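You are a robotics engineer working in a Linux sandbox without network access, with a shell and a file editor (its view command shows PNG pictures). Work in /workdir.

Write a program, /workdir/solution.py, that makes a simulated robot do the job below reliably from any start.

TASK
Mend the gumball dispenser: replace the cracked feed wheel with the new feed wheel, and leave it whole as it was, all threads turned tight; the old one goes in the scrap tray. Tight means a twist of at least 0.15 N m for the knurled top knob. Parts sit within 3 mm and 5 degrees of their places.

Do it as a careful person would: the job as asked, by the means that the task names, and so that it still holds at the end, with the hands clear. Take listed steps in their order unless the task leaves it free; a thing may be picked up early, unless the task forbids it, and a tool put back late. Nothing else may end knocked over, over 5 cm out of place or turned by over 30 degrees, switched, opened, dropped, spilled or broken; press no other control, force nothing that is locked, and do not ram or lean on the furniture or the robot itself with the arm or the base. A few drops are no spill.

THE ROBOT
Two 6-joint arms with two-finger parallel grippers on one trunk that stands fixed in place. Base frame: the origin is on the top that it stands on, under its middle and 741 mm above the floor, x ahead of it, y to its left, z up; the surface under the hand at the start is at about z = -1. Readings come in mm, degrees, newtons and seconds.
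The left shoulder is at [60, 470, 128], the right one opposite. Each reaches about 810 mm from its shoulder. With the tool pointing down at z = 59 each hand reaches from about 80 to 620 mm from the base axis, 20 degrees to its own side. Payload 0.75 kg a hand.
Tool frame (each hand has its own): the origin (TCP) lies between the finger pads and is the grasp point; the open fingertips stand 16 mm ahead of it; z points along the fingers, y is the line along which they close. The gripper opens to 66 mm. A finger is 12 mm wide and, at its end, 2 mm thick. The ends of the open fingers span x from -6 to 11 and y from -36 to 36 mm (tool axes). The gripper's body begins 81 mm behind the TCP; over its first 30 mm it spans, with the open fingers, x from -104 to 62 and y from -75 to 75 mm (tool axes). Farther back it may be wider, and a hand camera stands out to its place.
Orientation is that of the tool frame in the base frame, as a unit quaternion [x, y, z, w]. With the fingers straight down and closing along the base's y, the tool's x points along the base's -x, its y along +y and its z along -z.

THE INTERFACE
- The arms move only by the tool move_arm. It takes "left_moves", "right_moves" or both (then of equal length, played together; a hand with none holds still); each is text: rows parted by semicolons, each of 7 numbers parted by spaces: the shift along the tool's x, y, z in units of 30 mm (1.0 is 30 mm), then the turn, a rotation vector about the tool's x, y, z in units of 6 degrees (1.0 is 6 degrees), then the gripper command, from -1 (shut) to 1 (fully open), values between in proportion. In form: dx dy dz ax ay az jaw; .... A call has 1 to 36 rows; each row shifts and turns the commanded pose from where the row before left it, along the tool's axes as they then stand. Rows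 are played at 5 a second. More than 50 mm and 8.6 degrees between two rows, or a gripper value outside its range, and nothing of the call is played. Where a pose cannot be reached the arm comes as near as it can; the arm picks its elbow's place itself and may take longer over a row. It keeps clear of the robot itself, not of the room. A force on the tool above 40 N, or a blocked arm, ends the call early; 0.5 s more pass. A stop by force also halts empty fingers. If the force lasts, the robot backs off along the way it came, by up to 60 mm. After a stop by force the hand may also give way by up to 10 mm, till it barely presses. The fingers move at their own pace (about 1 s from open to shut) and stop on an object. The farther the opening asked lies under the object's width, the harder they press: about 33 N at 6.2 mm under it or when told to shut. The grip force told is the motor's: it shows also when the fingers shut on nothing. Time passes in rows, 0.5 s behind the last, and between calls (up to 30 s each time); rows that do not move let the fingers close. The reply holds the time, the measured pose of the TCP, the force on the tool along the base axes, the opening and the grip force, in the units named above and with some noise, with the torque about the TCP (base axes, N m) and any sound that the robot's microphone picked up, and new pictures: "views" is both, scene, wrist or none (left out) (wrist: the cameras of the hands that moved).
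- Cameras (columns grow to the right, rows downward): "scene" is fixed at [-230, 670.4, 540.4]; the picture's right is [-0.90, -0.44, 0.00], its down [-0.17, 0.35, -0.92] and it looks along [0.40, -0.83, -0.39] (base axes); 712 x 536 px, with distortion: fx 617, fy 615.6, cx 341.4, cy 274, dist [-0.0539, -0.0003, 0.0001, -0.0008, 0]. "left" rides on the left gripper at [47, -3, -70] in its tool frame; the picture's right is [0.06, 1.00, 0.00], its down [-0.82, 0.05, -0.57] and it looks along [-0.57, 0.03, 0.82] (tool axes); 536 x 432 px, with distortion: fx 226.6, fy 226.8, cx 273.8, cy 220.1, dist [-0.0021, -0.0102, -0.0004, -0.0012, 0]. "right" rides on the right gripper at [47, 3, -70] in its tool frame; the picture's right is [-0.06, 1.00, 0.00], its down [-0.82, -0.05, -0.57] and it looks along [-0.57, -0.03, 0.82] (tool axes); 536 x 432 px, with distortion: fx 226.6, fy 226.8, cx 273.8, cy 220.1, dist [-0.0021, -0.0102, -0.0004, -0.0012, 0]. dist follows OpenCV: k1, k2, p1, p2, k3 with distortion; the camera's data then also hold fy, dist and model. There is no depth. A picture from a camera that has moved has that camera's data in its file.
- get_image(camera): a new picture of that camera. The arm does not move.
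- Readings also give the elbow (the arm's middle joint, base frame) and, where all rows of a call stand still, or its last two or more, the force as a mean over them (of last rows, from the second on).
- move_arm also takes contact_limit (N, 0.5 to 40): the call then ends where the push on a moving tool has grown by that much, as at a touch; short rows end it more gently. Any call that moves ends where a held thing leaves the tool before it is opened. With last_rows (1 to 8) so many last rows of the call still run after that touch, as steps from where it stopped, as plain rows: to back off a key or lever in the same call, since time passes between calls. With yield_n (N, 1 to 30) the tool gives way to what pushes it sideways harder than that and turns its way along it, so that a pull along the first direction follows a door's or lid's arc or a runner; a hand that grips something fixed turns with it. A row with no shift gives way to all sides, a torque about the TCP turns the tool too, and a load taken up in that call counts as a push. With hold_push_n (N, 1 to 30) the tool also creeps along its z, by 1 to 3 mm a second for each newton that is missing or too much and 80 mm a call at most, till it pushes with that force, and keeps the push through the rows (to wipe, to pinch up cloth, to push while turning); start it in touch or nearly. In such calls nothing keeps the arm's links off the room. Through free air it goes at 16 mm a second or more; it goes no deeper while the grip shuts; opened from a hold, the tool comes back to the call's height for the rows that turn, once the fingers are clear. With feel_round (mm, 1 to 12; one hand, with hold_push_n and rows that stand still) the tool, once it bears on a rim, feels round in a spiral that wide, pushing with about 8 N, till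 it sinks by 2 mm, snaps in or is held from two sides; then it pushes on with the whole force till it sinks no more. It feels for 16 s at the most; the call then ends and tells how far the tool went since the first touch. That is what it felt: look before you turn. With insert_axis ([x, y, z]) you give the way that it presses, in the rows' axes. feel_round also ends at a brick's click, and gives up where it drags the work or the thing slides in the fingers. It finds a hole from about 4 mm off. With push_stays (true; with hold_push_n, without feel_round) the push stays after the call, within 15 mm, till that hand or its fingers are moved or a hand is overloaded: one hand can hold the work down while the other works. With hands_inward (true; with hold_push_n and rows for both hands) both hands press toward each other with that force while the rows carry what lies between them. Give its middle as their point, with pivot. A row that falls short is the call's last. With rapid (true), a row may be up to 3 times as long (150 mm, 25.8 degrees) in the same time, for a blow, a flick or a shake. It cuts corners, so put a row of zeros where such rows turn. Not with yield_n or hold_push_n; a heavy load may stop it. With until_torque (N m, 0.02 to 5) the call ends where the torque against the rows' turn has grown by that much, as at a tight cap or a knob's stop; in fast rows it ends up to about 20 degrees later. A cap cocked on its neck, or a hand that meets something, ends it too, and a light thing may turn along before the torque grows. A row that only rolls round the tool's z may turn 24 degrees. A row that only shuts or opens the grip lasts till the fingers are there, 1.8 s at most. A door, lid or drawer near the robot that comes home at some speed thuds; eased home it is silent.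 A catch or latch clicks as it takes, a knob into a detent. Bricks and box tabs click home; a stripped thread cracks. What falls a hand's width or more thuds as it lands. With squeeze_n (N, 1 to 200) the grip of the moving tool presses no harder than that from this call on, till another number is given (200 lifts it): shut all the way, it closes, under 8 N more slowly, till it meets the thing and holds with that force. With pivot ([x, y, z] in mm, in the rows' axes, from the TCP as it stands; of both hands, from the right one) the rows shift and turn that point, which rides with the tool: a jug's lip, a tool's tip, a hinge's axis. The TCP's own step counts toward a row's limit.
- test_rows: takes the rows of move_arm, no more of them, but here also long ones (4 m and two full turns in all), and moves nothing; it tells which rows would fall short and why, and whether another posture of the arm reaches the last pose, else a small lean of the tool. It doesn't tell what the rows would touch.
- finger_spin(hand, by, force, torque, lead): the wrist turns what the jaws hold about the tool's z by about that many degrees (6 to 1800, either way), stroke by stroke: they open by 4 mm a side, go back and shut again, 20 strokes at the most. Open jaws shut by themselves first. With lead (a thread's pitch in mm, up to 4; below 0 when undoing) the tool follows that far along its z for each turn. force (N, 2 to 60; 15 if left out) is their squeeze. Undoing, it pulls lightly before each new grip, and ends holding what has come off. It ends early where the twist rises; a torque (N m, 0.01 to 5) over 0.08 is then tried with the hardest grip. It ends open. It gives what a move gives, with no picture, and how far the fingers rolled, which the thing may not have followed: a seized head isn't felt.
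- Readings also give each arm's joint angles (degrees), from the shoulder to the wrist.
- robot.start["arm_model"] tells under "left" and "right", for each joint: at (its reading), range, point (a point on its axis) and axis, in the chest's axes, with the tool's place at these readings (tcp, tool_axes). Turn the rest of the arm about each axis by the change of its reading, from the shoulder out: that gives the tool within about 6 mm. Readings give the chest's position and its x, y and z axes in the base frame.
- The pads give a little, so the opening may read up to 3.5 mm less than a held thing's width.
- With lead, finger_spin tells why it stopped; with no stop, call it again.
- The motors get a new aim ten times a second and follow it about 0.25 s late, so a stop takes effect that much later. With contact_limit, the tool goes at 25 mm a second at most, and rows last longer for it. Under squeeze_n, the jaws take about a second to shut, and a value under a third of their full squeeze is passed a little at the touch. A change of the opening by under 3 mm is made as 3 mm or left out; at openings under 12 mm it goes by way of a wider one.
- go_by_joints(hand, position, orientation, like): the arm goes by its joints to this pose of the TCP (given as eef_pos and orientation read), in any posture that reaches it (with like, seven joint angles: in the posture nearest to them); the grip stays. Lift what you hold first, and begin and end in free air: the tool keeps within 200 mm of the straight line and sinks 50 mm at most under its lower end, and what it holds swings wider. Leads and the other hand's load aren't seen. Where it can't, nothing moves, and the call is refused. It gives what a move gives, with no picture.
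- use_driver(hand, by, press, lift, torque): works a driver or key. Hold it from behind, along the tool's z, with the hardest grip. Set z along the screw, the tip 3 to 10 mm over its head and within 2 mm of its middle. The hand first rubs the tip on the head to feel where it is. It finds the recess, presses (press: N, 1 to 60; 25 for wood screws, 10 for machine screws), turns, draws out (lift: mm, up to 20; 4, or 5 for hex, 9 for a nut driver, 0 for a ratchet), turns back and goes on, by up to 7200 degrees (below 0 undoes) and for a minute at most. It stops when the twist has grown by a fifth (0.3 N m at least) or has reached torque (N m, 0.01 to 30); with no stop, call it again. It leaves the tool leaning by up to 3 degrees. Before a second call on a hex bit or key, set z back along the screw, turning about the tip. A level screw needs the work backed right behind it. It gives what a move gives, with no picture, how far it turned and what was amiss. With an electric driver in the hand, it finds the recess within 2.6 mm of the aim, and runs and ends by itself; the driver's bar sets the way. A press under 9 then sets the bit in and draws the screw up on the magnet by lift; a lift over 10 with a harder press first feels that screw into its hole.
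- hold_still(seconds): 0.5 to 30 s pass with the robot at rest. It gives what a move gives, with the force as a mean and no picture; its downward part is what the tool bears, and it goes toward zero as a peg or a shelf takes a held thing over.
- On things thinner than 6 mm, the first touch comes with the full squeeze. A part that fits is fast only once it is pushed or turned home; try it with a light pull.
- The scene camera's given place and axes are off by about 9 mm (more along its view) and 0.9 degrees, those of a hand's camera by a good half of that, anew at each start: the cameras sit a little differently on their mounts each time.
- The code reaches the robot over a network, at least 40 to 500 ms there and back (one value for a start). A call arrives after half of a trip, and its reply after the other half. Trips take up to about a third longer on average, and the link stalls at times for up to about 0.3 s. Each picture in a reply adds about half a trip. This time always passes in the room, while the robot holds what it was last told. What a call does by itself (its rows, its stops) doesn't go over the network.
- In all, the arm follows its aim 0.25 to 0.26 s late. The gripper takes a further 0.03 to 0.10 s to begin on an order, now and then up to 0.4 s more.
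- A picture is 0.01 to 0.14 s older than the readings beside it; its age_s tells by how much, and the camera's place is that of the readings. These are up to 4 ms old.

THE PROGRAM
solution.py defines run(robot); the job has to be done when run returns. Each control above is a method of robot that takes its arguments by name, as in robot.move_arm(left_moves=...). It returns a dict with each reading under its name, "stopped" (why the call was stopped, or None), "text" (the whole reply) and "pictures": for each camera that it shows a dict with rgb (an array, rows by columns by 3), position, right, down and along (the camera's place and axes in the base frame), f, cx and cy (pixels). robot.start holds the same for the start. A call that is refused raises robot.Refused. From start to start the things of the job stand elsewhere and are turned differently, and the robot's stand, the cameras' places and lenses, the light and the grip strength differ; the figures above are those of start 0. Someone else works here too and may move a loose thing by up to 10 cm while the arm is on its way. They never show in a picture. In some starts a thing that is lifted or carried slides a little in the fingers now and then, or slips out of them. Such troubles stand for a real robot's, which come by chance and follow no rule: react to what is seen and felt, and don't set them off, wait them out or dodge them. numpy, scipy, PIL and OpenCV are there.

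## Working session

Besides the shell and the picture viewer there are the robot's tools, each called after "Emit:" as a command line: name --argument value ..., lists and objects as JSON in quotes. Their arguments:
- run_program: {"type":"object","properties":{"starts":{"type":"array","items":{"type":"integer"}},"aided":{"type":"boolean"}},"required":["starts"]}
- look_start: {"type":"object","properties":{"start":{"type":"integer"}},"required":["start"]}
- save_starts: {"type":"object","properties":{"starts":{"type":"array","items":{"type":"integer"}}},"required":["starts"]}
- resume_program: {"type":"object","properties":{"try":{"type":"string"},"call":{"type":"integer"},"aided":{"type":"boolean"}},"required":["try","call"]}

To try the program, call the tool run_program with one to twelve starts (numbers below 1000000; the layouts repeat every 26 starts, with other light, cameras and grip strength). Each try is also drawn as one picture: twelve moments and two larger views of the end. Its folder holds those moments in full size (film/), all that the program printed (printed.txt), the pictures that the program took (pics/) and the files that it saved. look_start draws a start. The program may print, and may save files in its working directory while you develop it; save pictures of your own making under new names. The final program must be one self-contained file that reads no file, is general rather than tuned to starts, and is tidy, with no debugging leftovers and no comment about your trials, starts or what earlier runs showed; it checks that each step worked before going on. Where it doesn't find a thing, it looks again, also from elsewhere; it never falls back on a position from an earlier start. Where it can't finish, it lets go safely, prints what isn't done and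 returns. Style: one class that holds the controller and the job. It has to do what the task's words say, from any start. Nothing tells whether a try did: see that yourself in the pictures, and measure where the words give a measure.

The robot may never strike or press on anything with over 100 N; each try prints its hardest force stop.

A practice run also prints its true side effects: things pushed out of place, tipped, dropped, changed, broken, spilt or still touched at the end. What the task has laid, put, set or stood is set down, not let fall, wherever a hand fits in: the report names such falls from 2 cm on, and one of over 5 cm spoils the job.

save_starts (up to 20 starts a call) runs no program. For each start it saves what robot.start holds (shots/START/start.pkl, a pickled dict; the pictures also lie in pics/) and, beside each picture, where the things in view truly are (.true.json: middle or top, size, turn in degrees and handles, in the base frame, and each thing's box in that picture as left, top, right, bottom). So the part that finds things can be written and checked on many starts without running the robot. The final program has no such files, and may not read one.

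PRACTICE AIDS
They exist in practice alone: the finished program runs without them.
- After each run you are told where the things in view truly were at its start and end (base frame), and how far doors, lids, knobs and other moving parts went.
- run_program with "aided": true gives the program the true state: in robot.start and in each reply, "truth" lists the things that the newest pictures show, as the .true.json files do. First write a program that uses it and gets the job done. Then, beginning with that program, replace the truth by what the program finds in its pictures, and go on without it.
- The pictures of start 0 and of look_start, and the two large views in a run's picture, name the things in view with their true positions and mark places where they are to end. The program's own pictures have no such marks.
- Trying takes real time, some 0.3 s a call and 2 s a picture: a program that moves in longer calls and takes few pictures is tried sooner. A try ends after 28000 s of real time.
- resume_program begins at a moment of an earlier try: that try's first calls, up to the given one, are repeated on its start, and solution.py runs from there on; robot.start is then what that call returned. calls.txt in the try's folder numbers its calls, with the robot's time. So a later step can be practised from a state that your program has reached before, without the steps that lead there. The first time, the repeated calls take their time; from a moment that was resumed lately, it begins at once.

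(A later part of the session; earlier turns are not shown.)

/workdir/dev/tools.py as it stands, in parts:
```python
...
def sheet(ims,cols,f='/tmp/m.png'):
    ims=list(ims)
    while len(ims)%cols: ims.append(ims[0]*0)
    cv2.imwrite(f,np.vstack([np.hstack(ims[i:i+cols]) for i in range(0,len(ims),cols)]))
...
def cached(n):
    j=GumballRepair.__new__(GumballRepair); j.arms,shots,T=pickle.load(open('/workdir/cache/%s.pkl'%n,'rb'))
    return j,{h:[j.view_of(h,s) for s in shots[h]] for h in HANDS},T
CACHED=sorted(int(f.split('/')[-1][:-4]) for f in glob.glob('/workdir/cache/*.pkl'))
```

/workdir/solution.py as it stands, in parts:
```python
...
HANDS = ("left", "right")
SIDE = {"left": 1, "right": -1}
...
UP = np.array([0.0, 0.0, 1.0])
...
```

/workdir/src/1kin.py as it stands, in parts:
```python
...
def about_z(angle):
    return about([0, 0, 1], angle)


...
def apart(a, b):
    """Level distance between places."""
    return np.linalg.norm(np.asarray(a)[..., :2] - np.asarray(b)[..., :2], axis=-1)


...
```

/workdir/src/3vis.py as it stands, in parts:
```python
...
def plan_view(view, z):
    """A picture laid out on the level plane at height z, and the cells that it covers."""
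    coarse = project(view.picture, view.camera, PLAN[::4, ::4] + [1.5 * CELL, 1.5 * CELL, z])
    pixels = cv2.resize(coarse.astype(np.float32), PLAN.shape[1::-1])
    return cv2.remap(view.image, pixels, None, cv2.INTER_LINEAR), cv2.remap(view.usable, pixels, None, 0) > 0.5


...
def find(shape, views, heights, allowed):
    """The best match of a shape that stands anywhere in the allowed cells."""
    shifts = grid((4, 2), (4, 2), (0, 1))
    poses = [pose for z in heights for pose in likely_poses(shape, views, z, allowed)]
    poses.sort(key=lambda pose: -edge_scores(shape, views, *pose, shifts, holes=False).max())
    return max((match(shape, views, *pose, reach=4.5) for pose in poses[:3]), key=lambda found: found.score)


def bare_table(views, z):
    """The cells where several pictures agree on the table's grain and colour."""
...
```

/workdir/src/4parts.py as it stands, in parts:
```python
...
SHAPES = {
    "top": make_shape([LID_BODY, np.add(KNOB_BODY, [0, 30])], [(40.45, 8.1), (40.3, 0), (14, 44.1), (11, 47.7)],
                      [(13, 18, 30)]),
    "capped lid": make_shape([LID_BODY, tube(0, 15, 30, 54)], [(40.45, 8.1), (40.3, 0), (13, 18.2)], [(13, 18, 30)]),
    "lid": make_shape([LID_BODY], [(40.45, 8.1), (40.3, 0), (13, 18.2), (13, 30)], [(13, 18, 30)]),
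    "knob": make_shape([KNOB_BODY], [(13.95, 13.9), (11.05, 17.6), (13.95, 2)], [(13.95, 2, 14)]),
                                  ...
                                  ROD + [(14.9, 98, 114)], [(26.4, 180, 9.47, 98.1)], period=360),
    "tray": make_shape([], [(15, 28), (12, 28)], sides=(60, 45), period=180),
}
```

```bash
cd /workdir && cat src/6arm.py; cat dev/dbg.py dev/build.py dev/tools.py dev/out.sh
```

```text
# Poses from which a hand surveys the table, given for the right one:
# bearing from the shoulder, distance, and the tool's azimuth, tilt and roll.
SURVEY = [(5, 240, 5, 0, 0), (35, 220, 35, 0, 0), (65, 160, 65, 0, 0), (95, 150, 95, 0, 0), (85, 290, 85, 5, 45),
          (75, 370, 35, 40, 0), (60, 390, 60, 55, 0), (42, 370, 85, 48, 0), (60, 350, 60, 25, 0),
          (55, 340, 55, 5, -50), (40, 380, 70, 15, 0), (25, 300, 85, 20, 0)]
SURVEY_HEIGHT = 325


class Failure(Exception):
    """A step could not be done."""


class GumballRepair:
    """The controller of the two arms and the job."""

    def __init__(self, robot):
        self.robot = robot
        self.reading = robot.start
        self.arms = {hand: SimpleNamespace(calibration=np.zeros(12), shift=np.zeros(3), nominal=None, opening=66.0)
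                     for hand in HANDS}
        for hand in HANDS:
            self.forget_aim(hand)

    # ------------------------------------------------------------------------------ arm control

    def joints(self, hand):
        return read_joints(self.reading, hand) + self.arms[hand].calibration[:6]

    def pose(self, hand):
        place, axes = forward(hand, self.joints(hand))
        return place + self.arms[hand].shift, axes

    def angles_for(self, hand, place, axes):
        return inverse(hand, place - self.arms[hand].shift, axes)

    def forget_aim(self, hand):
        """After a stop or a built-in skill, the robot's aim starts anew from where the arm is."""
        arm = self.arms[hand]
        arm.aim = forward(hand, read_joints(self.reading, hand))
        arm.goal, arm.way, arm.bias = self.joints(hand), np.zeros(6), np.zeros(6)

    def rows_for(self, hand, path):
        """Rows that take the joints along a path, each joint led by its friction's dead band."""
        arm, rows = self.arms[hand], []
        for q in path:
            arm.way = np.where(np.abs(q - arm.goal) > 0.02, np.sign(q - arm.goal), arm.way)
            arm.goal = q
            place, axes = forward(hand, q - arm.calibration[:6] + arm.bias + arm.way * DEAD_BAND)
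            row = np.r_[(place - arm.aim[0]) @ arm.aim[1] / 30, turn_vector(arm.aim[1].T @ axes) / 6,
                        arm.opening / 33 - 1]
            rows.append(" ".join(f"{value:.5f}" for value in row))
            arm.aim = place, axes
        return rows

    def play(self, paths, free=True, **options):
        """Play joint paths of equal length. In free air, each joint's lag is learnt on the way."""
        for first in range(0, len(next(iter(paths.values()))), 36):
            before = {hand: self.arms[hand].goal for hand in paths}
            moves = {hand + "_moves": ";".join(self.rows_for(hand, path[first:first + 36]))
                     for hand, path in paths.items()}
            self.reading = self.robot.move_arm(**moves, **options)
            if self.reading["stopped"] or "out of reach" in self.reading["text"]:
                for hand in paths:
                    self.forget_aim(hand)
                return False
            for hand in paths:
                arm = self.arms[hand]
                arm.bias += 0.7 * free * (np.abs(arm.goal - before[hand]) > 0.02) * (arm.goal - self.joints(hand))
        return True

    def swing_path(self, hand, goal, count=0):
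        """An eased path in joint space."""
        start = self.arms[hand].goal
        poses = [forward(hand, start + share * (goal - start)) for share in np.linspace(0, 1, 9)]
        longest = max(max(np.linalg.norm(b[0] - a[0]) / 26, np.linalg.norm(turn_vector(a[1].T @ b[1])) / 5.5)
                      for a, b in zip(poses, poses[1:]))
        count = max(count, int(8 * longest * np.pi / 2) + 2)
        return [start + (goal - start) * np.sin(np.pi / 2 * k / count) ** 2 for k in range(1, count + 1)]

    def swing(self, goals):
        count = max(len(self.swing_path(hand, goal)) for hand, goal in goals.items())
        return self.play({hand: self.swing_path(hand, goal, count) for hand, goal in goals.items()})

    def line(self, hand, place, axes, step=12.0, **options):
        """Move the tool straight, by `step` a row."""
        arm = self.arms[hand]
        start, start_axes = forward(hand, arm.goal)
        shift, spin = place - arm.shift - start, turn_vector(axes @ start_axes.T)
        count = int(max(np.linalg.norm(shift) / step, np.linalg.norm(spin) / 5)) + 1
        return self.play({hand: [inverse(hand, start + shift * k / count, turn(spin * k / count) @ start_axes)
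                                 for k in range(1, count + 1)]}, **options)

    def settle(self, hand, place, axes, level=0.5, height=0.8, tries=12):
        """Nudge the joints till the tool is at a pose, sparing those that stick and jump."""
        arm = self.arms[hand]

        def misses(q):
            at, turned = forward(hand, q)
            return np.r_[(at + arm.shift - place) / [level, level, height], turn_vector(turned @ axes.T) / 0.9]

        for _ in range(tries):
            q = self.joints(hand)
            miss, jacobian = slopes(misses, q)
            if max(np.hypot(*miss[:2]), abs(miss[2]), np.linalg.norm(miss[3:])) < 1:
                return True
            for moving in ([0, 3, 4, 5], [0, 2, 3, 4, 5], [0, 1, 2, 3, 4, 5]):
                change = np.zeros(6)
                change[moving] = -np.linalg.lstsq(jacobian[:, moving], miss, rcond=None)[0]
                if np.linalg.norm(miss + jacobian @ change) < 0.75:
                    break
            nudged = np.abs(change) > 0.03
            target = np.where(nudged, q + change, arm.goal)
            arm.goal = np.where(nudged, q, arm.goal)
            self.play({hand: [target]})
        return False

    def roll(self, hand, angle, step=20.0, **options):
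        """Turn the last joint alone to an angle."""
        arm = self.arms[hand]
        while abs(angle - arm.goal[5]) > 0.01:
            count = int(np.ceil(abs(angle - arm.goal[5]) / step))
            each, count = (angle - arm.goal[5]) / count, min(count, 36)
            rows = [f"0 0 0 0 0 {each / 6:.5f} {arm.opening / 33 - 1:.5f}"] * count
            self.reading = self.robot.move_arm(**{hand + "_moves": ";".join(rows)}, **options)
            if self.reading["stopped"]:
                self.forget_aim(hand)
                return False
            arm.aim = arm.aim[0], arm.aim[1] @ about_z(each * count)
            arm.goal = arm.goal + [0, 0, 0, 0, 0, each * count]
        return True

    def set_opening(self, hand, opening, **options):
        self.arms[hand].opening = opening
        self.play({hand: [self.arms[hand].goal]}, **options)
        return self.reading[hand + "_width"]

    # ----------------------------------------------------------------------------------- seeing

    def snap(self, hands):
        self.play({hand: [self.arms[hand].goal] for hand in hands}, views="wrist")
        return {hand: SimpleNamespace(picture=self.reading["pictures"][hand], q=read_joints(self.reading, hand),
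                                      width=self.reading[hand + "_width"]) for hand in hands}

    def view_of(self, hand, shot):
        arm = self.arms[hand]
        place, axes = hand_camera(hand, shot.q, arm.nominal, arm.calibration)
        fingers = finger_mask(shot.picture, camera_mount(arm.nominal, arm.calibration), shot.width)
        return make_view(shot.picture, (place + arm.shift, axes), fingers)

    def look(self, hand):
        return self.view_of(hand, self.snap([hand])[hand])

    def calibrate_hand(self, hand, shots):
        arm, mounts = self.arms[hand], []
        for shot in shots:
            (place, axes), camera = forward(hand, shot.q), told_camera(shot.picture)
            mounts.append(np.r_[(camera[0] - place) @ axes, turn_vector(axes.T @ camera[1])])
        mount = np.mean(mounts, axis=0)
        arm.nominal = mount[:3], turn(mount[3:])
        arm.calibration, agreeing = calibrate(hand, shots, arm.nominal, *find_fingers([s.picture for s in shots]))
        return agreeing

    def survey(self):
        shots = []
        for toward, distance, azimuth, tilt, roll in SURVEY:
            goals = {}
            for hand in HANDS:
                mirror = -SIDE[hand]
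                place = SHOULDER[hand] * [1, 1, 0] + distance * heading(mirror * toward) + SURVEY_HEIGHT * UP
                goals[hand] = self.angles_for(hand, place, tool_axes(mirror * azimuth, tilt, mirror * roll))
            self.swing(goals)
            shots.append(self.snap(HANDS))
        return {hand: [pair[hand] for pair in shots] for hand in HANDS}

# ---- debug wrapper (dev only)
import pickle, sys, traceback
np.set_printoptions(precision=2, suppress=True, linewidth=170)
LOG=[]; OUT=[]; TRUTH={}
def say(*a): OUT.append('[%d] '%len(LOG)+' '.join(('%.2f'%x if isinstance(x,(float,np.floating)) else str(x)) for x in a))
def take_truth(rep):
    for t in rep.get('truth') or []:
        if 'centre' in t: TRUTH[t['name']]=t
class Spy:
    def __init__(s,r): s.r=r; s.start=r.start; s.Refused=r.Refused; take_truth(r.start)
    def __getattr__(s,n):
        def f(**k):
            rep=getattr(s.r,n)(**k); take_truth(rep)
            d=dict(rep); d['pictures']={c:{a:b for a,b in p.items() if a!='rgb'} for c,p in (rep.get('pictures') or {}).items()}
            LOG.append((n,k,d))
            t=[l for l in rep['text'].split('\n') if not l.startswith(('time','left_','right_','chest','taken','stops so')) and 'allow a turn' not in l]
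            if t or rep['stopped']: say('   !',n,t)
            return rep
        return f
def dump(extra=None):
    pickle.dump(dict(log=LOG,extra=extra),open('log.pkl','wb')); open('out.txt','w').write('\n'.join(OUT)+'\n')
def st(j,h,tag,p=None):
    r=j.reading; say(tag,'t',r['time'],j.pose(h)[0]-(0 if p is None else p),'roll',j.joints(h)[5],'F',r[h+'_wrist_force'],'T',r[h+'_torque'],'w',r[h+'_width'],r[h+'_grasp_force'])
def tr(*n): say('   truth',*[(k.split()[0 if 'wheel' in k else -1],TRUTH[k]['centre'],TRUTH[k]['yaw'],TRUTH[k]['tilt']) for k in TRUTH if k.split()[0 if 'wheel' in k else -1] in n])
def goto(j,h,P,R,top=330):
    p,r=j.pose(h)
    if p[2]<top-20: j.line(h,np.r_[p[:2],top],r,18)
    j.swing({h:j.angles_for(h,np.r_[P[:2],max(top,P[2])],R)}); j.line(h,P,R,18)
def orbit(j,h,C,specs,X,key):
    a=bearing(C-SHOULDER[h]); X.setdefault(key,[])
    for back,z,t,da in specs:
        j.line(h,C-back*heading(a+da)+z*UP,tool_axes(a+da,t),20); X[key].append(j.snap([h])[h])
import sys,glob,pickle,base64,zlib
# usage: build.py experiment [run [key]]
t=''.join(open(f).read() for f in sorted(glob.glob('/workdir/src/[1-8]*.py')))+open('/workdir/dev/dbg.py').read()
if len(sys.argv)>2:
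    run=glob.glob('/workdir/runs/%s*'%sys.argv[2])[0]
    if len(sys.argv)>3: b=open(run+'/state_%s.pkl'%sys.argv[3],'rb').read()
    else: b=pickle.dumps(pickle.load(open(run+'/log.pkl','rb'))['extra'])
    t+='\nimport base64,zlib\nSTATE=pickle.loads(zlib.decompress(base64.b64decode(%r)))\n'%base64.b64encode(zlib.compress(b))
else: t+='\nSTATE=None\n'
open('/workdir/solution.py','w').write(t+open('/workdir/dev/%s.py'%sys.argv[1]).read())
import pickle,time,glob,sys
for f in sorted(glob.glob('/workdir/src/[1-8]*.py')): exec(compile(open(f).read(),f,'exec'))
np.set_printoptions(precision=2, suppress=True, linewidth=170)
def overlay(shape,view,place,axes,size=520,holes=True,pad=14,box=None):
    _,px,_=seen_edges(shape,view,place,axes,holes); ok=sample(view.usable,px)>.5
    ins=(px>0).all(1)&(px<[536,432]).all(1); q=px[ins] if ins.any() else px
    if box is not None: q=project(view.picture,view.camera,place+np.array(box,float)@axes.T)
    c=(q.min(0)+q.max(0))/2; s=size/((q.max(0)-q.min(0)).max()+2*pad)
    M=np.array([[-s,0,size/2+s*c[0]],[0,-s,size/2+s*c[1]]])
    im=cv2.warpAffine(np.ascontiguousarray(view.picture['rgb'][:,:,::-1]),M,(size,size),flags=cv2.INTER_CUBIC)
    for p,o in zip(px@M[:,:2].T+M[:,2],ok): cv2.circle(im,tuple((p*16).astype(int)),16,(0,255,0) if o else (255,0,255),-1,cv2.LINE_AA,4)
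    return im
def sheet(ims,cols,f='/tmp/m.png'):
    ims=list(ims)
    while len(ims)%cols: ims.append(ims[0]*0)
    cv2.imwrite(f,np.vstack([np.hstack(ims[i:i+cols]) for i in range(0,len(ims),cols)]))
def fit_ring(views,place,axes,r,z,shape=None,reaches=(4,3,2,2,1.5,1.5)):
    """free r,z of one ring with the axis fixed"""
    x=np.array([r,z],float)
    for reach in reaches:
        A=[];b=[]
        for v in views:
            pl,ax=getattr(v,'part',(place,axes))
            sh=SimpleNamespace(section=shape.section if shape else np.zeros((1200,320),bool),rings=[(r,z)],walls=(),holes=(),ball=None)
            pts,_,n=seen_edges(sh,v,pl,ax)
            if not len(pts): continue
            f=lambda x: project(v.picture,v.camera,pl+np.c_[pts[:,:2]*x[0]/r,np.full(len(pts),x[1])]@ax.T)
            o,w=edge_offsets(v,f(x),n,reach); w=w/(1+(o/(.5*reach))**2)
            A.append(slopes(lambda x:(f(x)*n).sum(1),x)[1]*w[:,None]); b.append(o*w)
        x+=np.linalg.lstsq(np.vstack(A),np.concatenate(b),rcond=None)[0]
    return x
def rz_map(views,place,axes,r0,r1,z0,z1,sc=8,facing=None):
    """edge evidence of coaxial rings as a picture of (r,z)"""
    r,z=np.meshgrid(np.arange(r0,r1,.25),np.arange(z1,z0,-.25)); tot=0;cnt=0
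    for v in views:
        pl,ax=getattr(v,'part',(place,axes))
        a0=bearing((v.camera[0]-pl)@ax)
        for a in (np.arange(0,360,10) if facing is None else a0+np.arange(-facing,facing+1,8)):
            P=pl+(r[...,None]*heading(a)+z[...,None]*UP)@ax.T; px=project(v.picture,v.camera,P); t=unit(project(v.picture,v.camera,P+.1*ax@heading(a+90))-px+1e-9)
            g=sample(v.grain,px); tot=tot-g[...,0]*(t[...,0]**2-t[...,1]**2)-g[...,1]*2*t[...,0]*t[...,1]; cnt=cnt+sample(v.usable,px)
    m=tot/np.maximum(cnt,1); im=cv2.cvtColor(cv2.resize((np.clip(m/m.max(),0,1)**2*255).astype(np.uint8),None,fx=sc/4,fy=sc/4),cv2.COLOR_GRAY2BGR)
    for k in range(int(np.ceil(r0/10))*10,int(r1),10): x=int((k-r0+.125)*sc); im[::4,x]=(0,0,255); cv2.putText(im,str(k),(x+2,12),0,.4,(0,255,255))
    for k in range(int(np.ceil((z0+1)/10))*10,int(z1),10): y=int((z1-k+.125)*sc); im[y,::4]=(0,0,255); cv2.putText(im,str(k),(0,y-2),0,.4,(0,255,255))
    return im
def load(run):
    d=glob.glob('/workdir/runs/%s*'%run)[0]; e=pickle.load(open(d+'/log.pkl','rb'))
    j=GumballRepair.__new__(GumballRepair); j.arms,X=e['extra']
    return j,X,pickle.load(open(d+'/shots.pkl','rb')),e['log']
def zoom(view,place,half,size=520,gamma=1):
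    c=project(view.picture,view.camera,place); s=size/2/(half*view.picture['f']/((place-view.camera[0])@view.camera[1][:,2]))
    M=np.array([[-s,0,size/2+s*c[0]],[0,-s,size/2+s*c[1]]])
    return cv2.warpAffine(np.ascontiguousarray(view.picture['rgb'][:,:,::-1]),M,(size,size),flags=cv2.INTER_CUBIC)
def fit_params(make,x0,groups,reaches=(4,3,2,2,1.5,1.5),prior=1.5):
    """groups: [views,place,axes,spread]; make(x)->shape (same point count needs small steps)"""
    x=np.array(x0,float)
    for reach in reaches:
        A=[];b=[]; n=len(x); m=n+6*len(groups)
        for gi,g in enumerate(groups):
            for v in g[0]:
                sh=make(x); eye=(v.camera[0]-g[1])@g[2]; pts,px,nr=seen_edges(sh,v,g[1],g[2]); o,w=edge_offsets(v,px,nr,reach); w=w/(1+(o/(.5*reach))**2)
                J=np.zeros((len(pts),m))
                from scipy.spatial import cKDTree
                for k in range(n):
                    s2=make(x+1e-3*np.eye(n)[k]); s2.section=s2.section&False; p2=outline(s2,eye)[0]; d,i=cKDTree(p2).query(pts)
                    J[:,k]=((project(v.picture,v.camera,g[1]+p2[i]@g[2].T)-px)*nr).sum(1)/1e-3*(d<.01)
                J[:,n+6*gi:n+6*gi+6]=slopes(lambda c:(project(v.picture,v.camera,g[1]+c[:3]+pts@(turn(c[3:])@g[2]).T)*nr).sum(1),np.zeros(6))[1]
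                A.append(J*w[:,None]); b.append(o*w)
        sp=np.r_[np.full(n,prior),np.maximum(np.concatenate([g[3] for g in groups]),1e-4)]
        A.append(np.diag(1/sp)); b.append(np.r_[(x0-x)/prior,np.zeros(m-n)])
        d=np.linalg.lstsq(np.vstack(A),np.concatenate(b),rcond=None)[0]; x+=d[:n]
        for gi,g in enumerate(groups): c=d[n+6*gi:][:6]; g[1]=g[1]+c[:3]; g[2]=turn(c[3:])@g[2]
    return x
box=lambda r0,r1,z0,z1:[(r0,z0),(r1,z0),(r1,z1),(r0,z1)]
def cached(n):
    j=GumballRepair.__new__(GumballRepair); j.arms,shots,T=pickle.load(open('/workdir/cache/%s.pkl'%n,'rb'))
    return j,{h:[j.view_of(h,s) for s in shots[h]] for h in HANDS},T
CACHED=sorted(int(f.split('/')[-1][:-4]) for f in glob.glob('/workdir/cache/*.pkl'))
#!/bin/bash
cd /workdir; n=${1:-$(ls runs | tail -1 | cut -c1-3)}
for d in runs/${n}_*; do echo "== $d"; sed 's/  */ /g; s/\[ /[/g; s/ \]/]/g' $d/out.txt | cut -c1-${2:-420}; done
```

```bash
cd /workdir && cat dev/e6.py dev/e7.py dev/e8.py dev/e9.py dev/e10.py dev/prep.py dev/t10.py
```

```text
def st(j,h,tag,p=None):
    r=j.reading; say(tag,'t',r['time'],j.pose(h)[0]-(0 if p is None else p),'roll',j.joints(h)[5],'F',r[h+'_wrist_force'],'T',r[h+'_torque'],'w',r[h+'_width'],r[h+'_grasp_force'])
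def tr(*n): say('   truth',*[(k.split()[-1],TRUTH[k]['centre'],TRUTH[k]['yaw'],TRUTH[k]['tilt']) for k in TRUTH if k.split()[-1] in n])
def run(robot):
    j=GumballRepair(Spy(robot)); X={}
    try:
        shots=j.survey(); D={}
        for h in HANDS:
            j.calibrate_hand(h,shots[h])
            W=[j.view_of(h,s) for s in shots[h]]; T=np.array(TRUTH['globe lid']['centre'])-15*UP
            s,p=max((search(SHAPES['top'],W,T+dz*UP,17)[0] for dz in (-6,-3,0,3,6)),key=lambda a:a[0]); p,_=fit(SHAPES['top'],W,p,np.eye(3),[9,9,9,0,0,0]); j.arms[h].shift=T-p
        h='left'; a=bearing(T-SHOULDER[h]); j.swing({h:j.angles_for(h,T-150*heading(a)+20*UP,tool_axes(a,55))})
        h='right'; a=bearing(T-SHOULDER[h]); W=[]
        for back,z,t in ((70,70,40),(40,85,20),(0,90,0)):
            j.swing({h:j.angles_for(h,T-back*heading(a)+z*UP,tool_axes(a,t))}); W.append(j.look(h))
        D=fit(SHAPES['top'],W,T,np.eye(3),[9,9,9,0,0,0])[0]; say(D); X['D']=D
        G=D+(30+17.6)*UP; R=tool_axes(a,0,0)
        j.set_opening(h,45); j.line(h,G,R,5); j.settle(h,G,R); st(j,h,'at',G)
        for k in range(6):
            j.set_opening(h,42); j.roll(h,150); st(j,h,'back',G)
            j.set_opening(h,0); st(j,h,'grip',G)
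            for ang in ((145,140,130,100,0,-150) if k==0 else (0,-150)):
                j.roll(h,ang,10); st(j,h,'roll',G)
            j.set_opening(h,42); j.roll(h,0); j.snap(HANDS); tr('knob','base','lid','globe')
    except Exception: say(traceback.format_exc())
    finally: dump((j.arms,X))
def run(robot):
    j=GumballRepair(Spy(robot)); j.arms,X=STATE; h='right'; G=X['D']+47.6*UP; a=bearing(G-SHOULDER[h])
    try:
        for k in range(7):
            j.set_opening(h,42); j.roll(h,150)
            j.set_opening(h,0); st(j,h,'grip',G)
            j.roll(h,-150,15); st(j,h,'roll',G)
            j.set_opening(h,42); j.roll(h,0); j.snap(HANDS); tr('knob','base')
        p=j.pose(h)[0]; G=np.r_[161.1,-13.6,p[2]]; R=tool_axes(a,0); j.settle(h,G,R); j.set_opening(h,0)
        for z in (2,4,6,10,25):
            j.line(h,G+z*UP,R,2,free=False); st(j,h,'up %d'%z,G)
            if z-(j.pose(h)[0]-G)[2]>4.5: break
        j.snap(HANDS); tr('knob','base')
    except Exception: say(traceback.format_exc())
    finally: dump((j.arms,X))
def goto(j,h,P,R,top=330):
    p,r=j.pose(h)
    if p[2]<top-20: j.line(h,np.r_[p[:2],top],r,18)
    j.swing({h:j.angles_for(h,np.r_[P[:2],max(top,P[2])],R)}); j.line(h,P,R,18)
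def orbit(j,h,C,specs,X,key):
    a=bearing(C-SHOULDER[h]); X.setdefault(key,[])
    for back,z,t,da in specs:
        j.swing({h:j.angles_for(h,C-back*heading(a+da)+z*UP,tool_axes(a+da,t))}); X[key].append(j.snap([h])[h])
def run(robot):
    j=GumballRepair(Spy(robot)); j.arms,X=STATE; h='right'; D=X['D']+[-.7,-.7,0]; a=bearing(D-SHOULDER[h]); Z=D[2]-190; S={}
    try:
        p,R=j.pose(h); j.line(h,p+20*UP,R); S['knobhand']=[j.snap([h])[h]]
        K=np.array([250,-300,Z]); R=tool_axes(bearing(K-SHOULDER[h]),0)
        goto(j,h,K+50*UP,R,285); j.settle(h,K+40*UP,R,1,2); S['knobhand'].append(j.snap([h])[h])
        for z in (26,22,20,18,16,14,12):
            j.line(h,K+z*UP,R,3,free=False); st(j,h,'down %d'%z,K)
        j.set_opening(h,66); st(j,h,'open',K); j.line(h,K+60*UP,R); S['knob']=[j.snap([h])[h]]; tr('knob')
        orbit(j,h,K,[(20,40,40,30),(20,40,40,-30)],S,'knob')
        G=D+35.5*UP; R=tool_axes(a,0); goto(j,h,G+40*UP,R,285); j.set_opening(h,45); j.line(h,G,R,5); j.settle(h,G,R); j.set_opening(h,0); st(j,h,'lid',G)
        for z in (5,15,30,50):
            j.line(h,G+z*UP,R,3,free=False); st(j,h,'up %d'%z,G)
        S['lidhand']=[j.snap(HANDS)[h]]; tr('lid','globe','base')
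        L=np.array([30,-200,Z]); R=tool_axes(bearing(L-SHOULDER[h]),0)
        goto(j,h,L+70*UP,R,285); j.settle(h,L+60*UP,R,1,2); S['lidhand'].append(j.snap([h])[h])
        for z in (42,38,36,34,32,30):
            j.line(h,L+z*UP,R,3,free=False); st(j,h,'down %d'%z,L)
        j.set_opening(h,66); st(j,h,'open',L); j.line(h,L+80*UP,R); S['lid']=[j.snap([h])[h]]; tr('lid')
        orbit(j,h,L,[(20,60,40,30),(20,60,40,-30)],S,'lid')
        goto(j,h,D+90*UP,tool_axes(a,0),285)
        orbit(j,h,D,[(0,90,0,0),(30,50,25,0),(40,40,40,35),(40,40,40,-35),(70,20,55,0)],S,'globe'); j.snap(HANDS)
        X.update(K=K,L=L,D=D,Z=Z)
    except Exception: say(traceback.format_exc())
    finally: dump((j.arms,X)); pickle.dump(S,open('shots.pkl','wb'))
def run(robot):
    j=GumballRepair(Spy(robot)); j.arms,X=STATE; h='right'; D=X['D']; a=bearing(D-SHOULDER[h]); Z=X['Z']; S={}
    try:
        j.swing({'left':j.angles_for('left',np.array([330,110,290]),tool_axes(-130,55))})
        R=tool_axes(a,20); G=D+6*UP-R@[3.3,0,3]
        j.line(h,G+60*UP,R); j.set_opening(h,40); j.line(h,G,R,5); j.settle(h,G,R,1,1.5); st(j,h,'in',G)
        for w in (50,54,58,62,66):
            j.set_opening(h,w); st(j,h,'spread %d'%w,G)
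        S['globehand']=[j.snap(HANDS)[h]]; tr('globe','base')
        for z in (25,80,160):
            j.line(h,G+z*UP,R,6,free=False); st(j,h,'up %d'%z,G); S['globehand'].append(j.snap(HANDS)[h]); tr('globe','base')
        if TRUTH['gumball globe']['centre'][2]<280: return
        L=np.array([300,-90,Z]); R=tool_axes(bearing(L-SHOULDER[h]),20); P=L+108*UP-R@[3.3,0,3]
        j.line(h,np.r_[P[:2],G[2]+160],R); j.line(h,P+30*UP,R); j.settle(h,P+25*UP,R,1,2); S['globehand'].append(j.snap([h])[h]); tr('globe')
        for z in (8,4,2,0,-2):
            j.line(h,P+z*UP,R,3,free=False); st(j,h,'down %d'%z,P)
        j.set_opening(h,40); st(j,h,'open',P); j.line(h,P+60*UP,R); j.set_opening(h,66); S['globe']=[j.snap([h])[h]]; tr('globe')
        goto(j,h,D+90*UP,tool_axes(a,0),285)
        orbit(j,h,D,[(0,90,0,0),(30,50,25,0),(40,0,40,35),(40,0,40,-35),(40,-40,40,0)],S,'plate'); j.snap(HANDS)
        X.update(GL=L)
    except Exception: say(traceback.format_exc())
    finally: dump((j.arms,X)); pickle.dump(S,open('shots.pkl','wb'))
def run(robot):
    j=GumballRepair(Spy(robot)); j.arms,X=STATE; h='right'; D=X['D']; a=bearing(D-SHOULDER[h]); Z=X['Z']; S={}
    try:
        j.line(h,D-90*heading(a)+90*UP,tool_axes(a,40))
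        j.swing({'left':j.angles_for('left',np.array([160,150,400]),tool_axes(-90,55)),h:j.angles_for(h,np.array([160,-110,320]),tool_axes(90,0,90))})
        S['side']=j.snap(HANDS)
        j.swing({h:j.angles_for(h,np.array([270,-160,290]),tool_axes(125,40))})
        h='left'; a=bearing(D-SHOULDER[h]); B=D-190*UP; goto(j,h,D-50*heading(a)+90*UP,tool_axes(a,20),280)
        orbit(j,h,D,[(30,50,25,0),(40,0,40,25),(40,0,40,-25),(40,-40,40,0)],S,'plate')
        R=tool_axes(a,40); G=B+116*UP-3*heading(a)
        for name,foot,L in (('plate',96,np.array([350,170,Z])),('cracked',88,np.array([202,183,Z+4]))):
            goto(j,h,G+40*UP-30*heading(a),R,200 if name=='plate' else 280)
            j.set_opening(h,50); j.line(h,G,R,5); j.settle(h,G,R,.7,1); S[name+'at']=[j.snap([h])[h]]; j.set_opening(h,0); st(j,h,'grip',G)
            S[name+'hand']=[j.snap(HANDS)[h]]; tr(name,'base')
            for z in (25,160):
                j.line(h,G+z*UP,R,4,free=False); st(j,h,'up %d'%z,G); S[name+'hand'].append(j.snap([h])[h]); tr(name,'base')
            az=bearing(L-SHOULDER[h])+25; R2=tool_axes(az,40); P=L+(116-foot)*UP-3*heading(az); say(j.angles_for(h,P,R2))
            j.line(h,np.r_[P[:2],G[2]+160],R2); j.line(h,P+45*UP,R2); j.settle(h,P+40*UP,R2,1,2); S[name+'hand'].append(j.snap([h])[h]); tr(name)
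            for z in (8,4,2,0,-2):
                j.line(h,P+z*UP,R2,3,free=False); st(j,h,'down %d'%z,P)
            j.set_opening(h,60); st(j,h,'open',P); j.line(h,P+60*UP,R2); S[name+'table']=[j.snap([h])[h]]; tr(name)
            orbit(j,h,L,[(0,110,20,0),(0,70,0,0),(0,90,25,-40)],S,name+'table')
            goto(j,h,D-50*heading(a)+90*UP,tool_axes(a,20),280)
            orbit(j,h,D,[(30,50,25,0),(40,0,40,25),(40,0,40,-25),(40,-40,40,0),(20,-50,30,0)],S,'after'+name)
    except Exception: say(traceback.format_exc())
    finally: dump((j.arms,X)); pickle.dump(S,open('shots.pkl','wb'))
# cache/NN.pkl = (arms, shots, truth) from the survey of a run
exec(open('/workdir/dev/tools.py').read())
for d in sys.argv[1:]:
    e=pickle.load(open(d+'/log.pkl','rb')); j=GumballRepair.__new__(GumballRepair); j.arms,T=e['extra']; shots={}; t=time.time(); n=[]
    for h in HANDS:
        files=sorted(glob.glob(d+'/pics/*_%s.png'%h))[1:]; R=[r for _,_,r in e['log'] if h in r['pictures']][:12]
        shots[h]=[SimpleNamespace(picture=dict(r['pictures'][h],rgb=cv2.imread(f)[:,:,::-1].copy()),q=read_joints(r,h),width=r[h+'_width']) for r,f in zip(R,files)]
        n.append(j.calibrate_hand(h,shots[h]))
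        W=[j.view_of(h,s) for s in shots[h]]; P=np.array(T['globe lid']['centre'])-15*UP
        s,p=max((search(SHAPES['top'],W,P+dz*UP,17)[0] for dz in (-6,-3,0,3,6)),key=lambda a:a[0]); p,_=fit(SHAPES['top'],W,p,np.eye(3),[9,9,9,0,0,0]); j.arms[h].shift=P-p; n+=[round(float(s),2),P-p]
    print(d,*n,round(time.time()-t)); pickle.dump((j.arms,shots,T),open('cache/%s.pkl'%d.split('start')[1],'wb'))
exec(open('dev/tools.py').read())
ims=[]
for n in (29,31,40,33):
    j,V,T=cached(n); t=T.get('scrap tray')
    P=np.array(t['centre'])-14*UP; W=V['left']; m=match(SHAPES['tray'],W,P,about_z(t['yaw']))
    def tray(x): return make_shape([],[(x[0],28),(x[1],28)],sides=(x[2],x[3]),period=180)
    G=[[W,m.place,m.axes,[5,5,5,0,0,5]]]; x=fit_params(tray,[15,12,60.5,45.5],G,prior=5); print(n,x,G[0][1]-P,m.score,edge_scores(tray(x),*G[0][:3]))
    ims+=[overlay(tray(x),W[i],*G[0][1:3],400) for i in (2,4)]
sheet(ims,4)
```

View /workdir/start0/pics/000_scene.png

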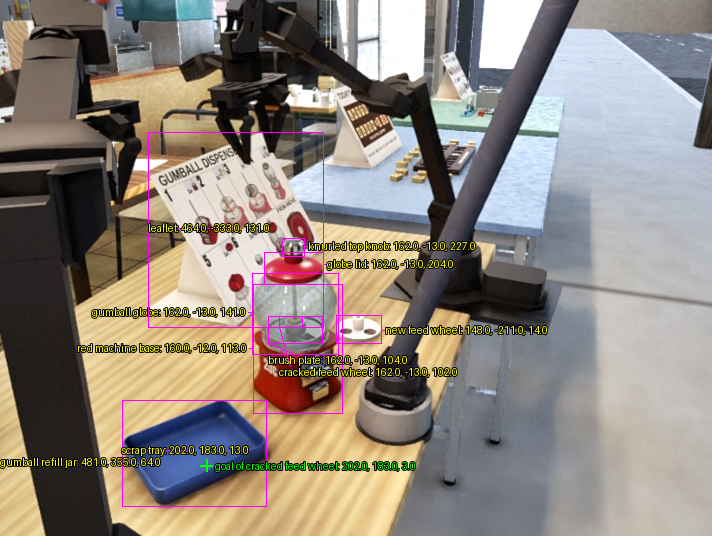

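```bash
cd /workdir && sed -i 's/"tray": make_shape(\[\], \[(15, 28), (12, 28)\], sides/"tray": make_shape([], [(14.7, 28)], sides/' src/4parts.py && cat > dev/t11.py <<'E'
exec(open('dev/tools.py').read())
for n in CACHED:
    j,V,T=cached(n); t0=time.time(); out=[n]
    P=np.array(T['globe lid']['centre'])-15*UP
    for h in HANDS:
        m=find(SHAPES['top'],V[h],190+np.arange(-15,16,6),apart(PLAN,[150,0])<420)
        out+=[h,m.place-P,round(m.score,2)]
    t1=time.time(); Z=P[2]-190
    m=find(SHAPES['wheel'],V['right'],[Z],apart(PLAN,P)>80); t=T.get('new feed wheel')
    out+=['wheel',m.place-(np.array(t['centre'])-15*UP if t else 0),round(m.score,2)]
    m=find(SHAPES['tray'],V['left'],[Z],apart(PLAN,P)>80); t=T.get('scrap tray')
    out+=['tray',m.place-(np.array(t['centre'])-14*UP if t else 0),round(m.score,2)]
    print(*out,round(t1-t0,1),round(time.time()-t1,1))
E
python3 dev/t11.py; python3 -c "
exec(open('dev/tools.py').read())
j,V,T=cached(27)
for k,t in T.items(): print(k,t)"
```

```text
27 left [-0.14 -0.21 -0.16] 0.71 right [-0.   -0.02  0.  ] 0.66 wheel [-1.87 -0.12  0.04] 0.86 tray [-3.31  1.09 -0.89] 0.84 6.0 4.6
28 left [ 0.06 -0.1  -0.06] 0.61 right [-0.01  0.03 -0.03] 0.71 wheel [1.65 1.08 0.13] 0.79 tray [-5.9  -2.96 -0.82] 0.89 5.6 4.7
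29 left [-0.03  0.24  0.11] 0.57 right [-0.02  0.   -0.02] 0.77 wheel [ 1.6   1.6  -0.28] 0.62 tray [11.19  3.6   0.14] 0.93 5.9 4.6
30 left [-0.02  0.01  0.01] 0.66 right [ 0.03  0.03 -0.03] 0.71 wheel [-6.03  2.95  1.48] 0.83 tray [-1.   -0.14 -1.01] 0.89 5.7 4.7
31 left [-0.03  0.02  0.01] 0.65 right [ 0.02  0.01 -0.01] 0.69 wheel [-5.57  4.45  1.18] 0.85 tray [ 1.53 -0.45 -4.14] 0.93 5.6 4.4
33 left [-0.01  0.   -0.01] 0.64 right [ 0.01  0.03 -0.03] 0.65 wheel [ 0.71 -0.1   1.47] 0.76 tray [ 5.63  1.68 -1.23] 0.93 5.5 4.6
34 left [-0. -0. -0.] 0.64 right [-0.07  0.18 -0.14] 0.72 wheel [ 2.45 -1.97  0.65] 0.77 tray [ 0.88 -2.07 -2.63] 0.9 5.7 4.4
37 left [-0.    0.05  0.03] 0.47 right [ 0.01 -0.03  0.01] 0.62 wheel [3.25 0.84 0.31] 0.83 tray [3.   0.22 0.45] 0.92 5.5 4.5
39 left [-0.01 -0.02 -0.02] 0.64 right [-0.1   0.28 -0.26] 0.66 wheel [ 2.32 -0.91 -5.17] 0.69 tray [6.09 3.15 1.  ] 0.91 5.6 4.5
40 left [ 0.04 -0.02 -0.02] 0.65 right [-0.01 -0.01  0.01] 0.76 wheel [-0.43  1.54 -1.3 ] 0.81 tray [ 0.64 -0.3   0.69] 0.94 5.3 4.3
42 left [ 0.01 -0.07 -0.04] 0.69 right [-0.02 -0.01  0.01] 0.72 wheel [ 3.48  1.06 -0.22] 0.81 tray [ 0.61  1.37 -0.96] 0.87 5.5 4.4
46 left [ 0.01 -0.11 -0.06] 0.59 right [ 0.03  0.02 -0.01] 0.77 wheel [-2.46 -1.43 -1.35] 0.82 tray [ 3.73  1.04 -0.82] 0.88 5.5 4.5
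red machine base {'name': 'red machine base', 'centre': [77.0, -125.0, 112.0], 'size': [112.0, 117.0, 228.0], 'yaw': -79.0, 'tilt': 0, 'foot_top_z': [-2.0, 227.0]}
new feed wheel {'name': 'new feed wheel', 'centre': [147.0, -326.0, 13.0], 'size': [78.0, 78.0, 30.0], 'yaw': 142.0, 'tilt': 0, 'foot_top_z': [-2.0, 28.0]}
brush plate {'name': 'brush plate', 'centre': [79.0, -125.0, 103.0], 'size': [78.0, 78.0, 18.0], 'yaw': -79.0, 'tilt': 0, 'foot_top_z': [94.0, 112.0]}
gumball globe {'name': 'gumball globe', 'centre': [79.0, -125.0, 140.0], 'size': [123.0, 123.0, 108.0], 'yaw': -79.0, 'tilt': 0, 'foot_top_z': [86.0, 194.0]}
globe lid {'name': 'globe lid', 'centre': [79.0, -125.0, 203.0], 'size': [82.0, 82.0, 30.0], 'yaw': -79.0, 'tilt': 0, 'foot_top_z': [188.0, 218.0]}
knurled top knob {'name': 'knurled top knob', 'centre': [79.0, -125.0, 227.0], 'size': [29.0, 29.0, 18.0], 'yaw': -79.0, 'tilt': 0, 'foot_top_z': [218.0, 236.0]}
gumball refill jar {'name': 'gumball refill jar', 'centre': [460.0, 361.0, 63.0], 'size': [96.0, 96.0, 130.0], 'yaw': -86.0, 'tilt': 0, 'foot_top_z': [-2.0, 128.0]}
leaflet {'name': 'leaflet', 'centre': [491.0, -390.0, 131.0], 'size': [420.0, 193.0, 265.0], 'yaw': -90.0, 'tilt': 0, 'foot_top_z': [-2.0, 264.0]}
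scrap tray {'name': 'scrap tray', 'centre': [20.0, 149.0, 12.0], 'size': [150.0, 120.0, 28.0], 'yaw': -82.0, 'tilt': 0, 'foot_top_z': [-2.0, 26.0]}
cracked feed wheel {'name': 'cracked feed wheel', 'centre': [79.0, -125.0, 101.0], 'size': [78.0, 78.0, 30.0], 'yaw': -79.0, 'tilt': 0, 'foot_top_z': [86.0, 116.0]}
```

```bash
cd /workdir && cat > dev/t12.py <<'E'
exec(open('dev/tools.py').read())
ims=[]
for n in CACHED:
    j,V,T=cached(n); t0=time.time()
    Z=T['globe lid']['centre'][2]-205
    F=[bare_table(V[h],Z) for h in HANDS]
    W=V['left']+V['right']; I,C=zip(*(plan_view(v,Z) for v in W)); im=(sum(i*c[...,None] for i,c in zip(I,C))/np.maximum(sum(c*1 for c in C),1)[...,None]).astype(np.uint8)[:,:,::-1].copy()
    im[F[0],0]=255; im[F[1],1]=255
    for k,t in T.items():
        c=np.array(t['centre']); P=c+np.array([[1,1,0],[1,-1,0],[-1,-1,0],[-1,1,0]])*t['size']/2@about_z(t['yaw']).T
        cv2.polylines(im,[((P[:,:2]-PLAN[0,0,:2])/CELL)[:,::-1].astype(np.int32)],True,(0,0,255))
    im=np.ascontiguousarray(im[::-1,::-1]); cv2.putText(im,str(n),(5,25),0,.8,(255,255,255),2); ims.append(im); print(n,time.time()-t0)
sheet(ims,3)
E
python3 dev/t12.py
```

```text
27 0.6495649814605713
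28 0.6323342323303223
29 0.6245901584625244
30 0.5663564205169678
31 0.5841097831726074
33 0.5842359066009521
34 0.5635871887207031
37 0.5703132152557373
39 0.5724678039550781
40 0.5567965507507324
42 0.5692963600158691
46 0.5834610462188721
```

View /tmp/m.png

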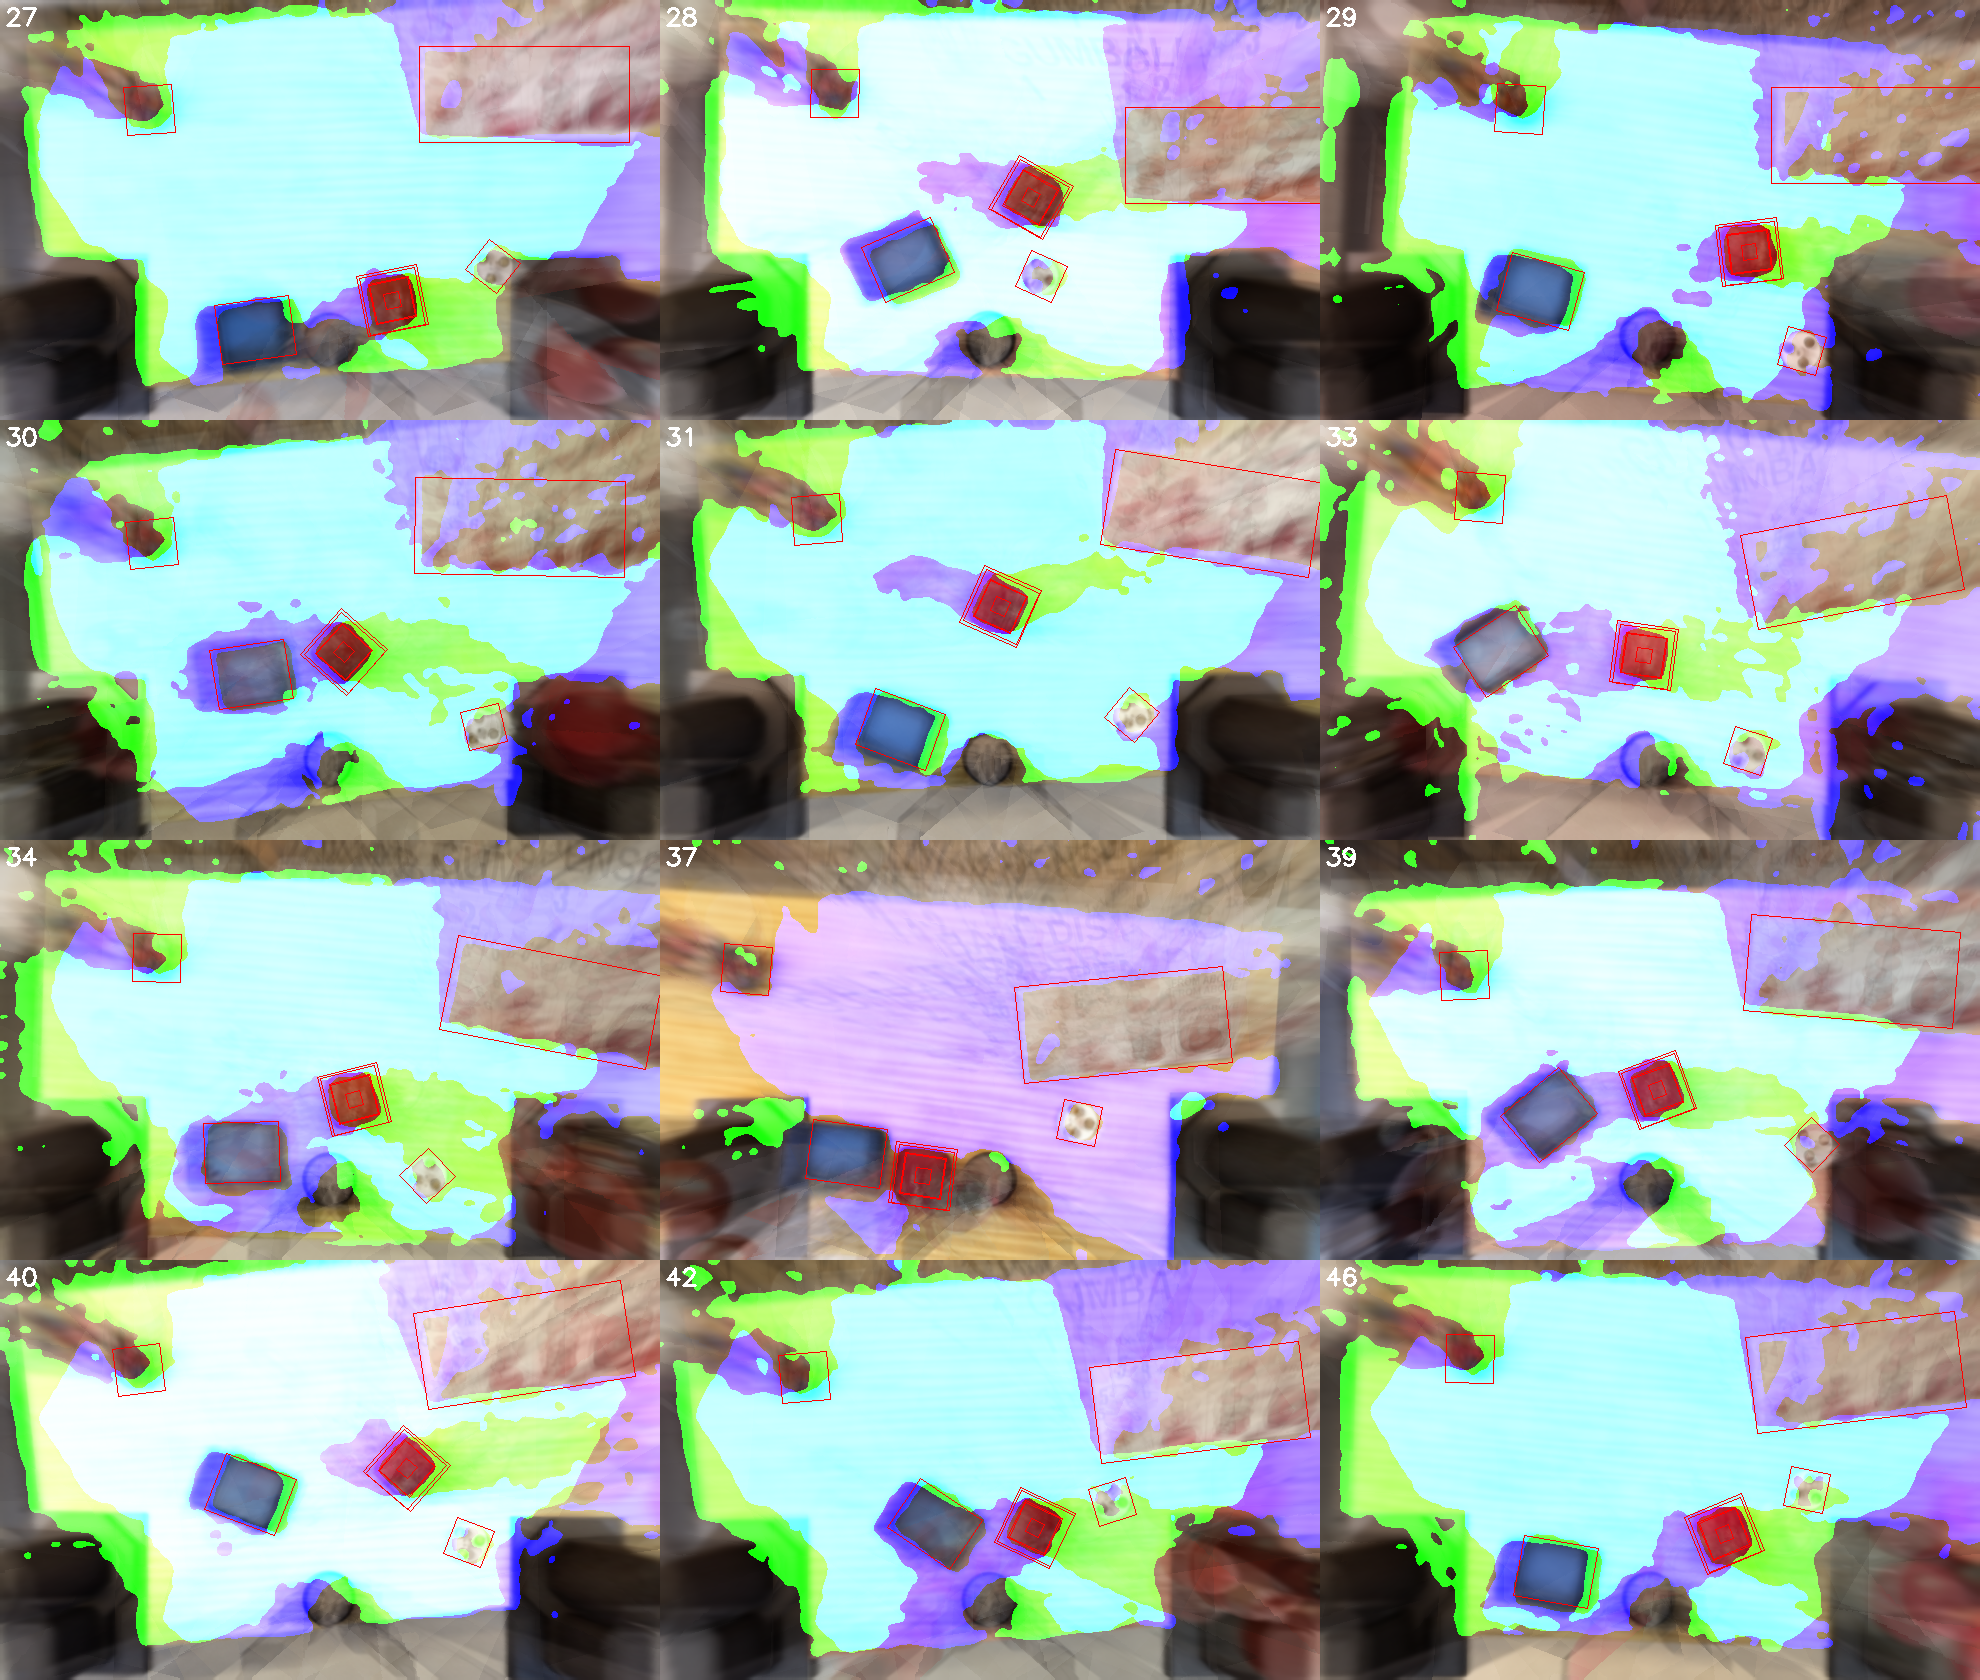

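```bash
cd /workdir && cat > dev/t13.py <<'E'
exec(open('dev/tools.py').read())
for n in CACHED:
  j,V,T=cached(n); Z=T['globe lid']['centre'][2]-205; o=[n]
  for h in HANDS:
    images, covers = zip(*(plan_view(view, Z) for view in V[h]))
    tints = [np.log(image[..., :2] + 12) - np.log(image[..., 2:] + 12) for image in images]
    for middle in (apart(PLAN, [280, 0]) < 260, apart(PLAN,[130,SIDE[h]*200])<160):
        o.append(np.median(np.vstack([tint[covered & middle] for tint, covered in zip(tints, covers)]), axis=0))
  print(*o)
j,V,T=cached(37); sheet([v.picture['rgb'][::-1,::-1,::-1] for v in V['right']],4)
E
python3 dev/t13.py
```

```text
27 [0.61 0.47] [0.54 0.42] [0.6 0.5] [0.65 0.52]
28 [0.47 0.23] [0.42 0.21] [0.46 0.27] [0.5  0.28]
29 [0.5  0.31] [0.48 0.3 ] [0.53 0.32] [0.59 0.34]
30 [0.39 0.31] [0.42 0.34] [0.27 0.24] [0.34 0.3 ]
31 [0.63 0.52] [0.6 0.5] [0.64 0.52] [0.67 0.56]
33 [0.32 0.19] [0.35 0.2 ] [0.37 0.15] [0.42 0.19]
34 [0.39 0.35] [0.41 0.37] [0.42 0.37] [0.52 0.46]
37 [0.66 0.54] [0.69 0.54] [0.55 0.17] [0.72 0.5 ]
39 [0.48 0.22] [0.41 0.19] [0.41 0.17] [0.38 0.14]
40 [0.46 0.34] [0.43 0.33] [0.32 0.26] [0.37 0.3 ]
42 [0.52 0.24] [0.46 0.22] [0.46 0.2 ] [0.46 0.18]
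46 [0.57 0.43] [0.52 0.41] [0.5  0.36] [0.56 0.37]
```

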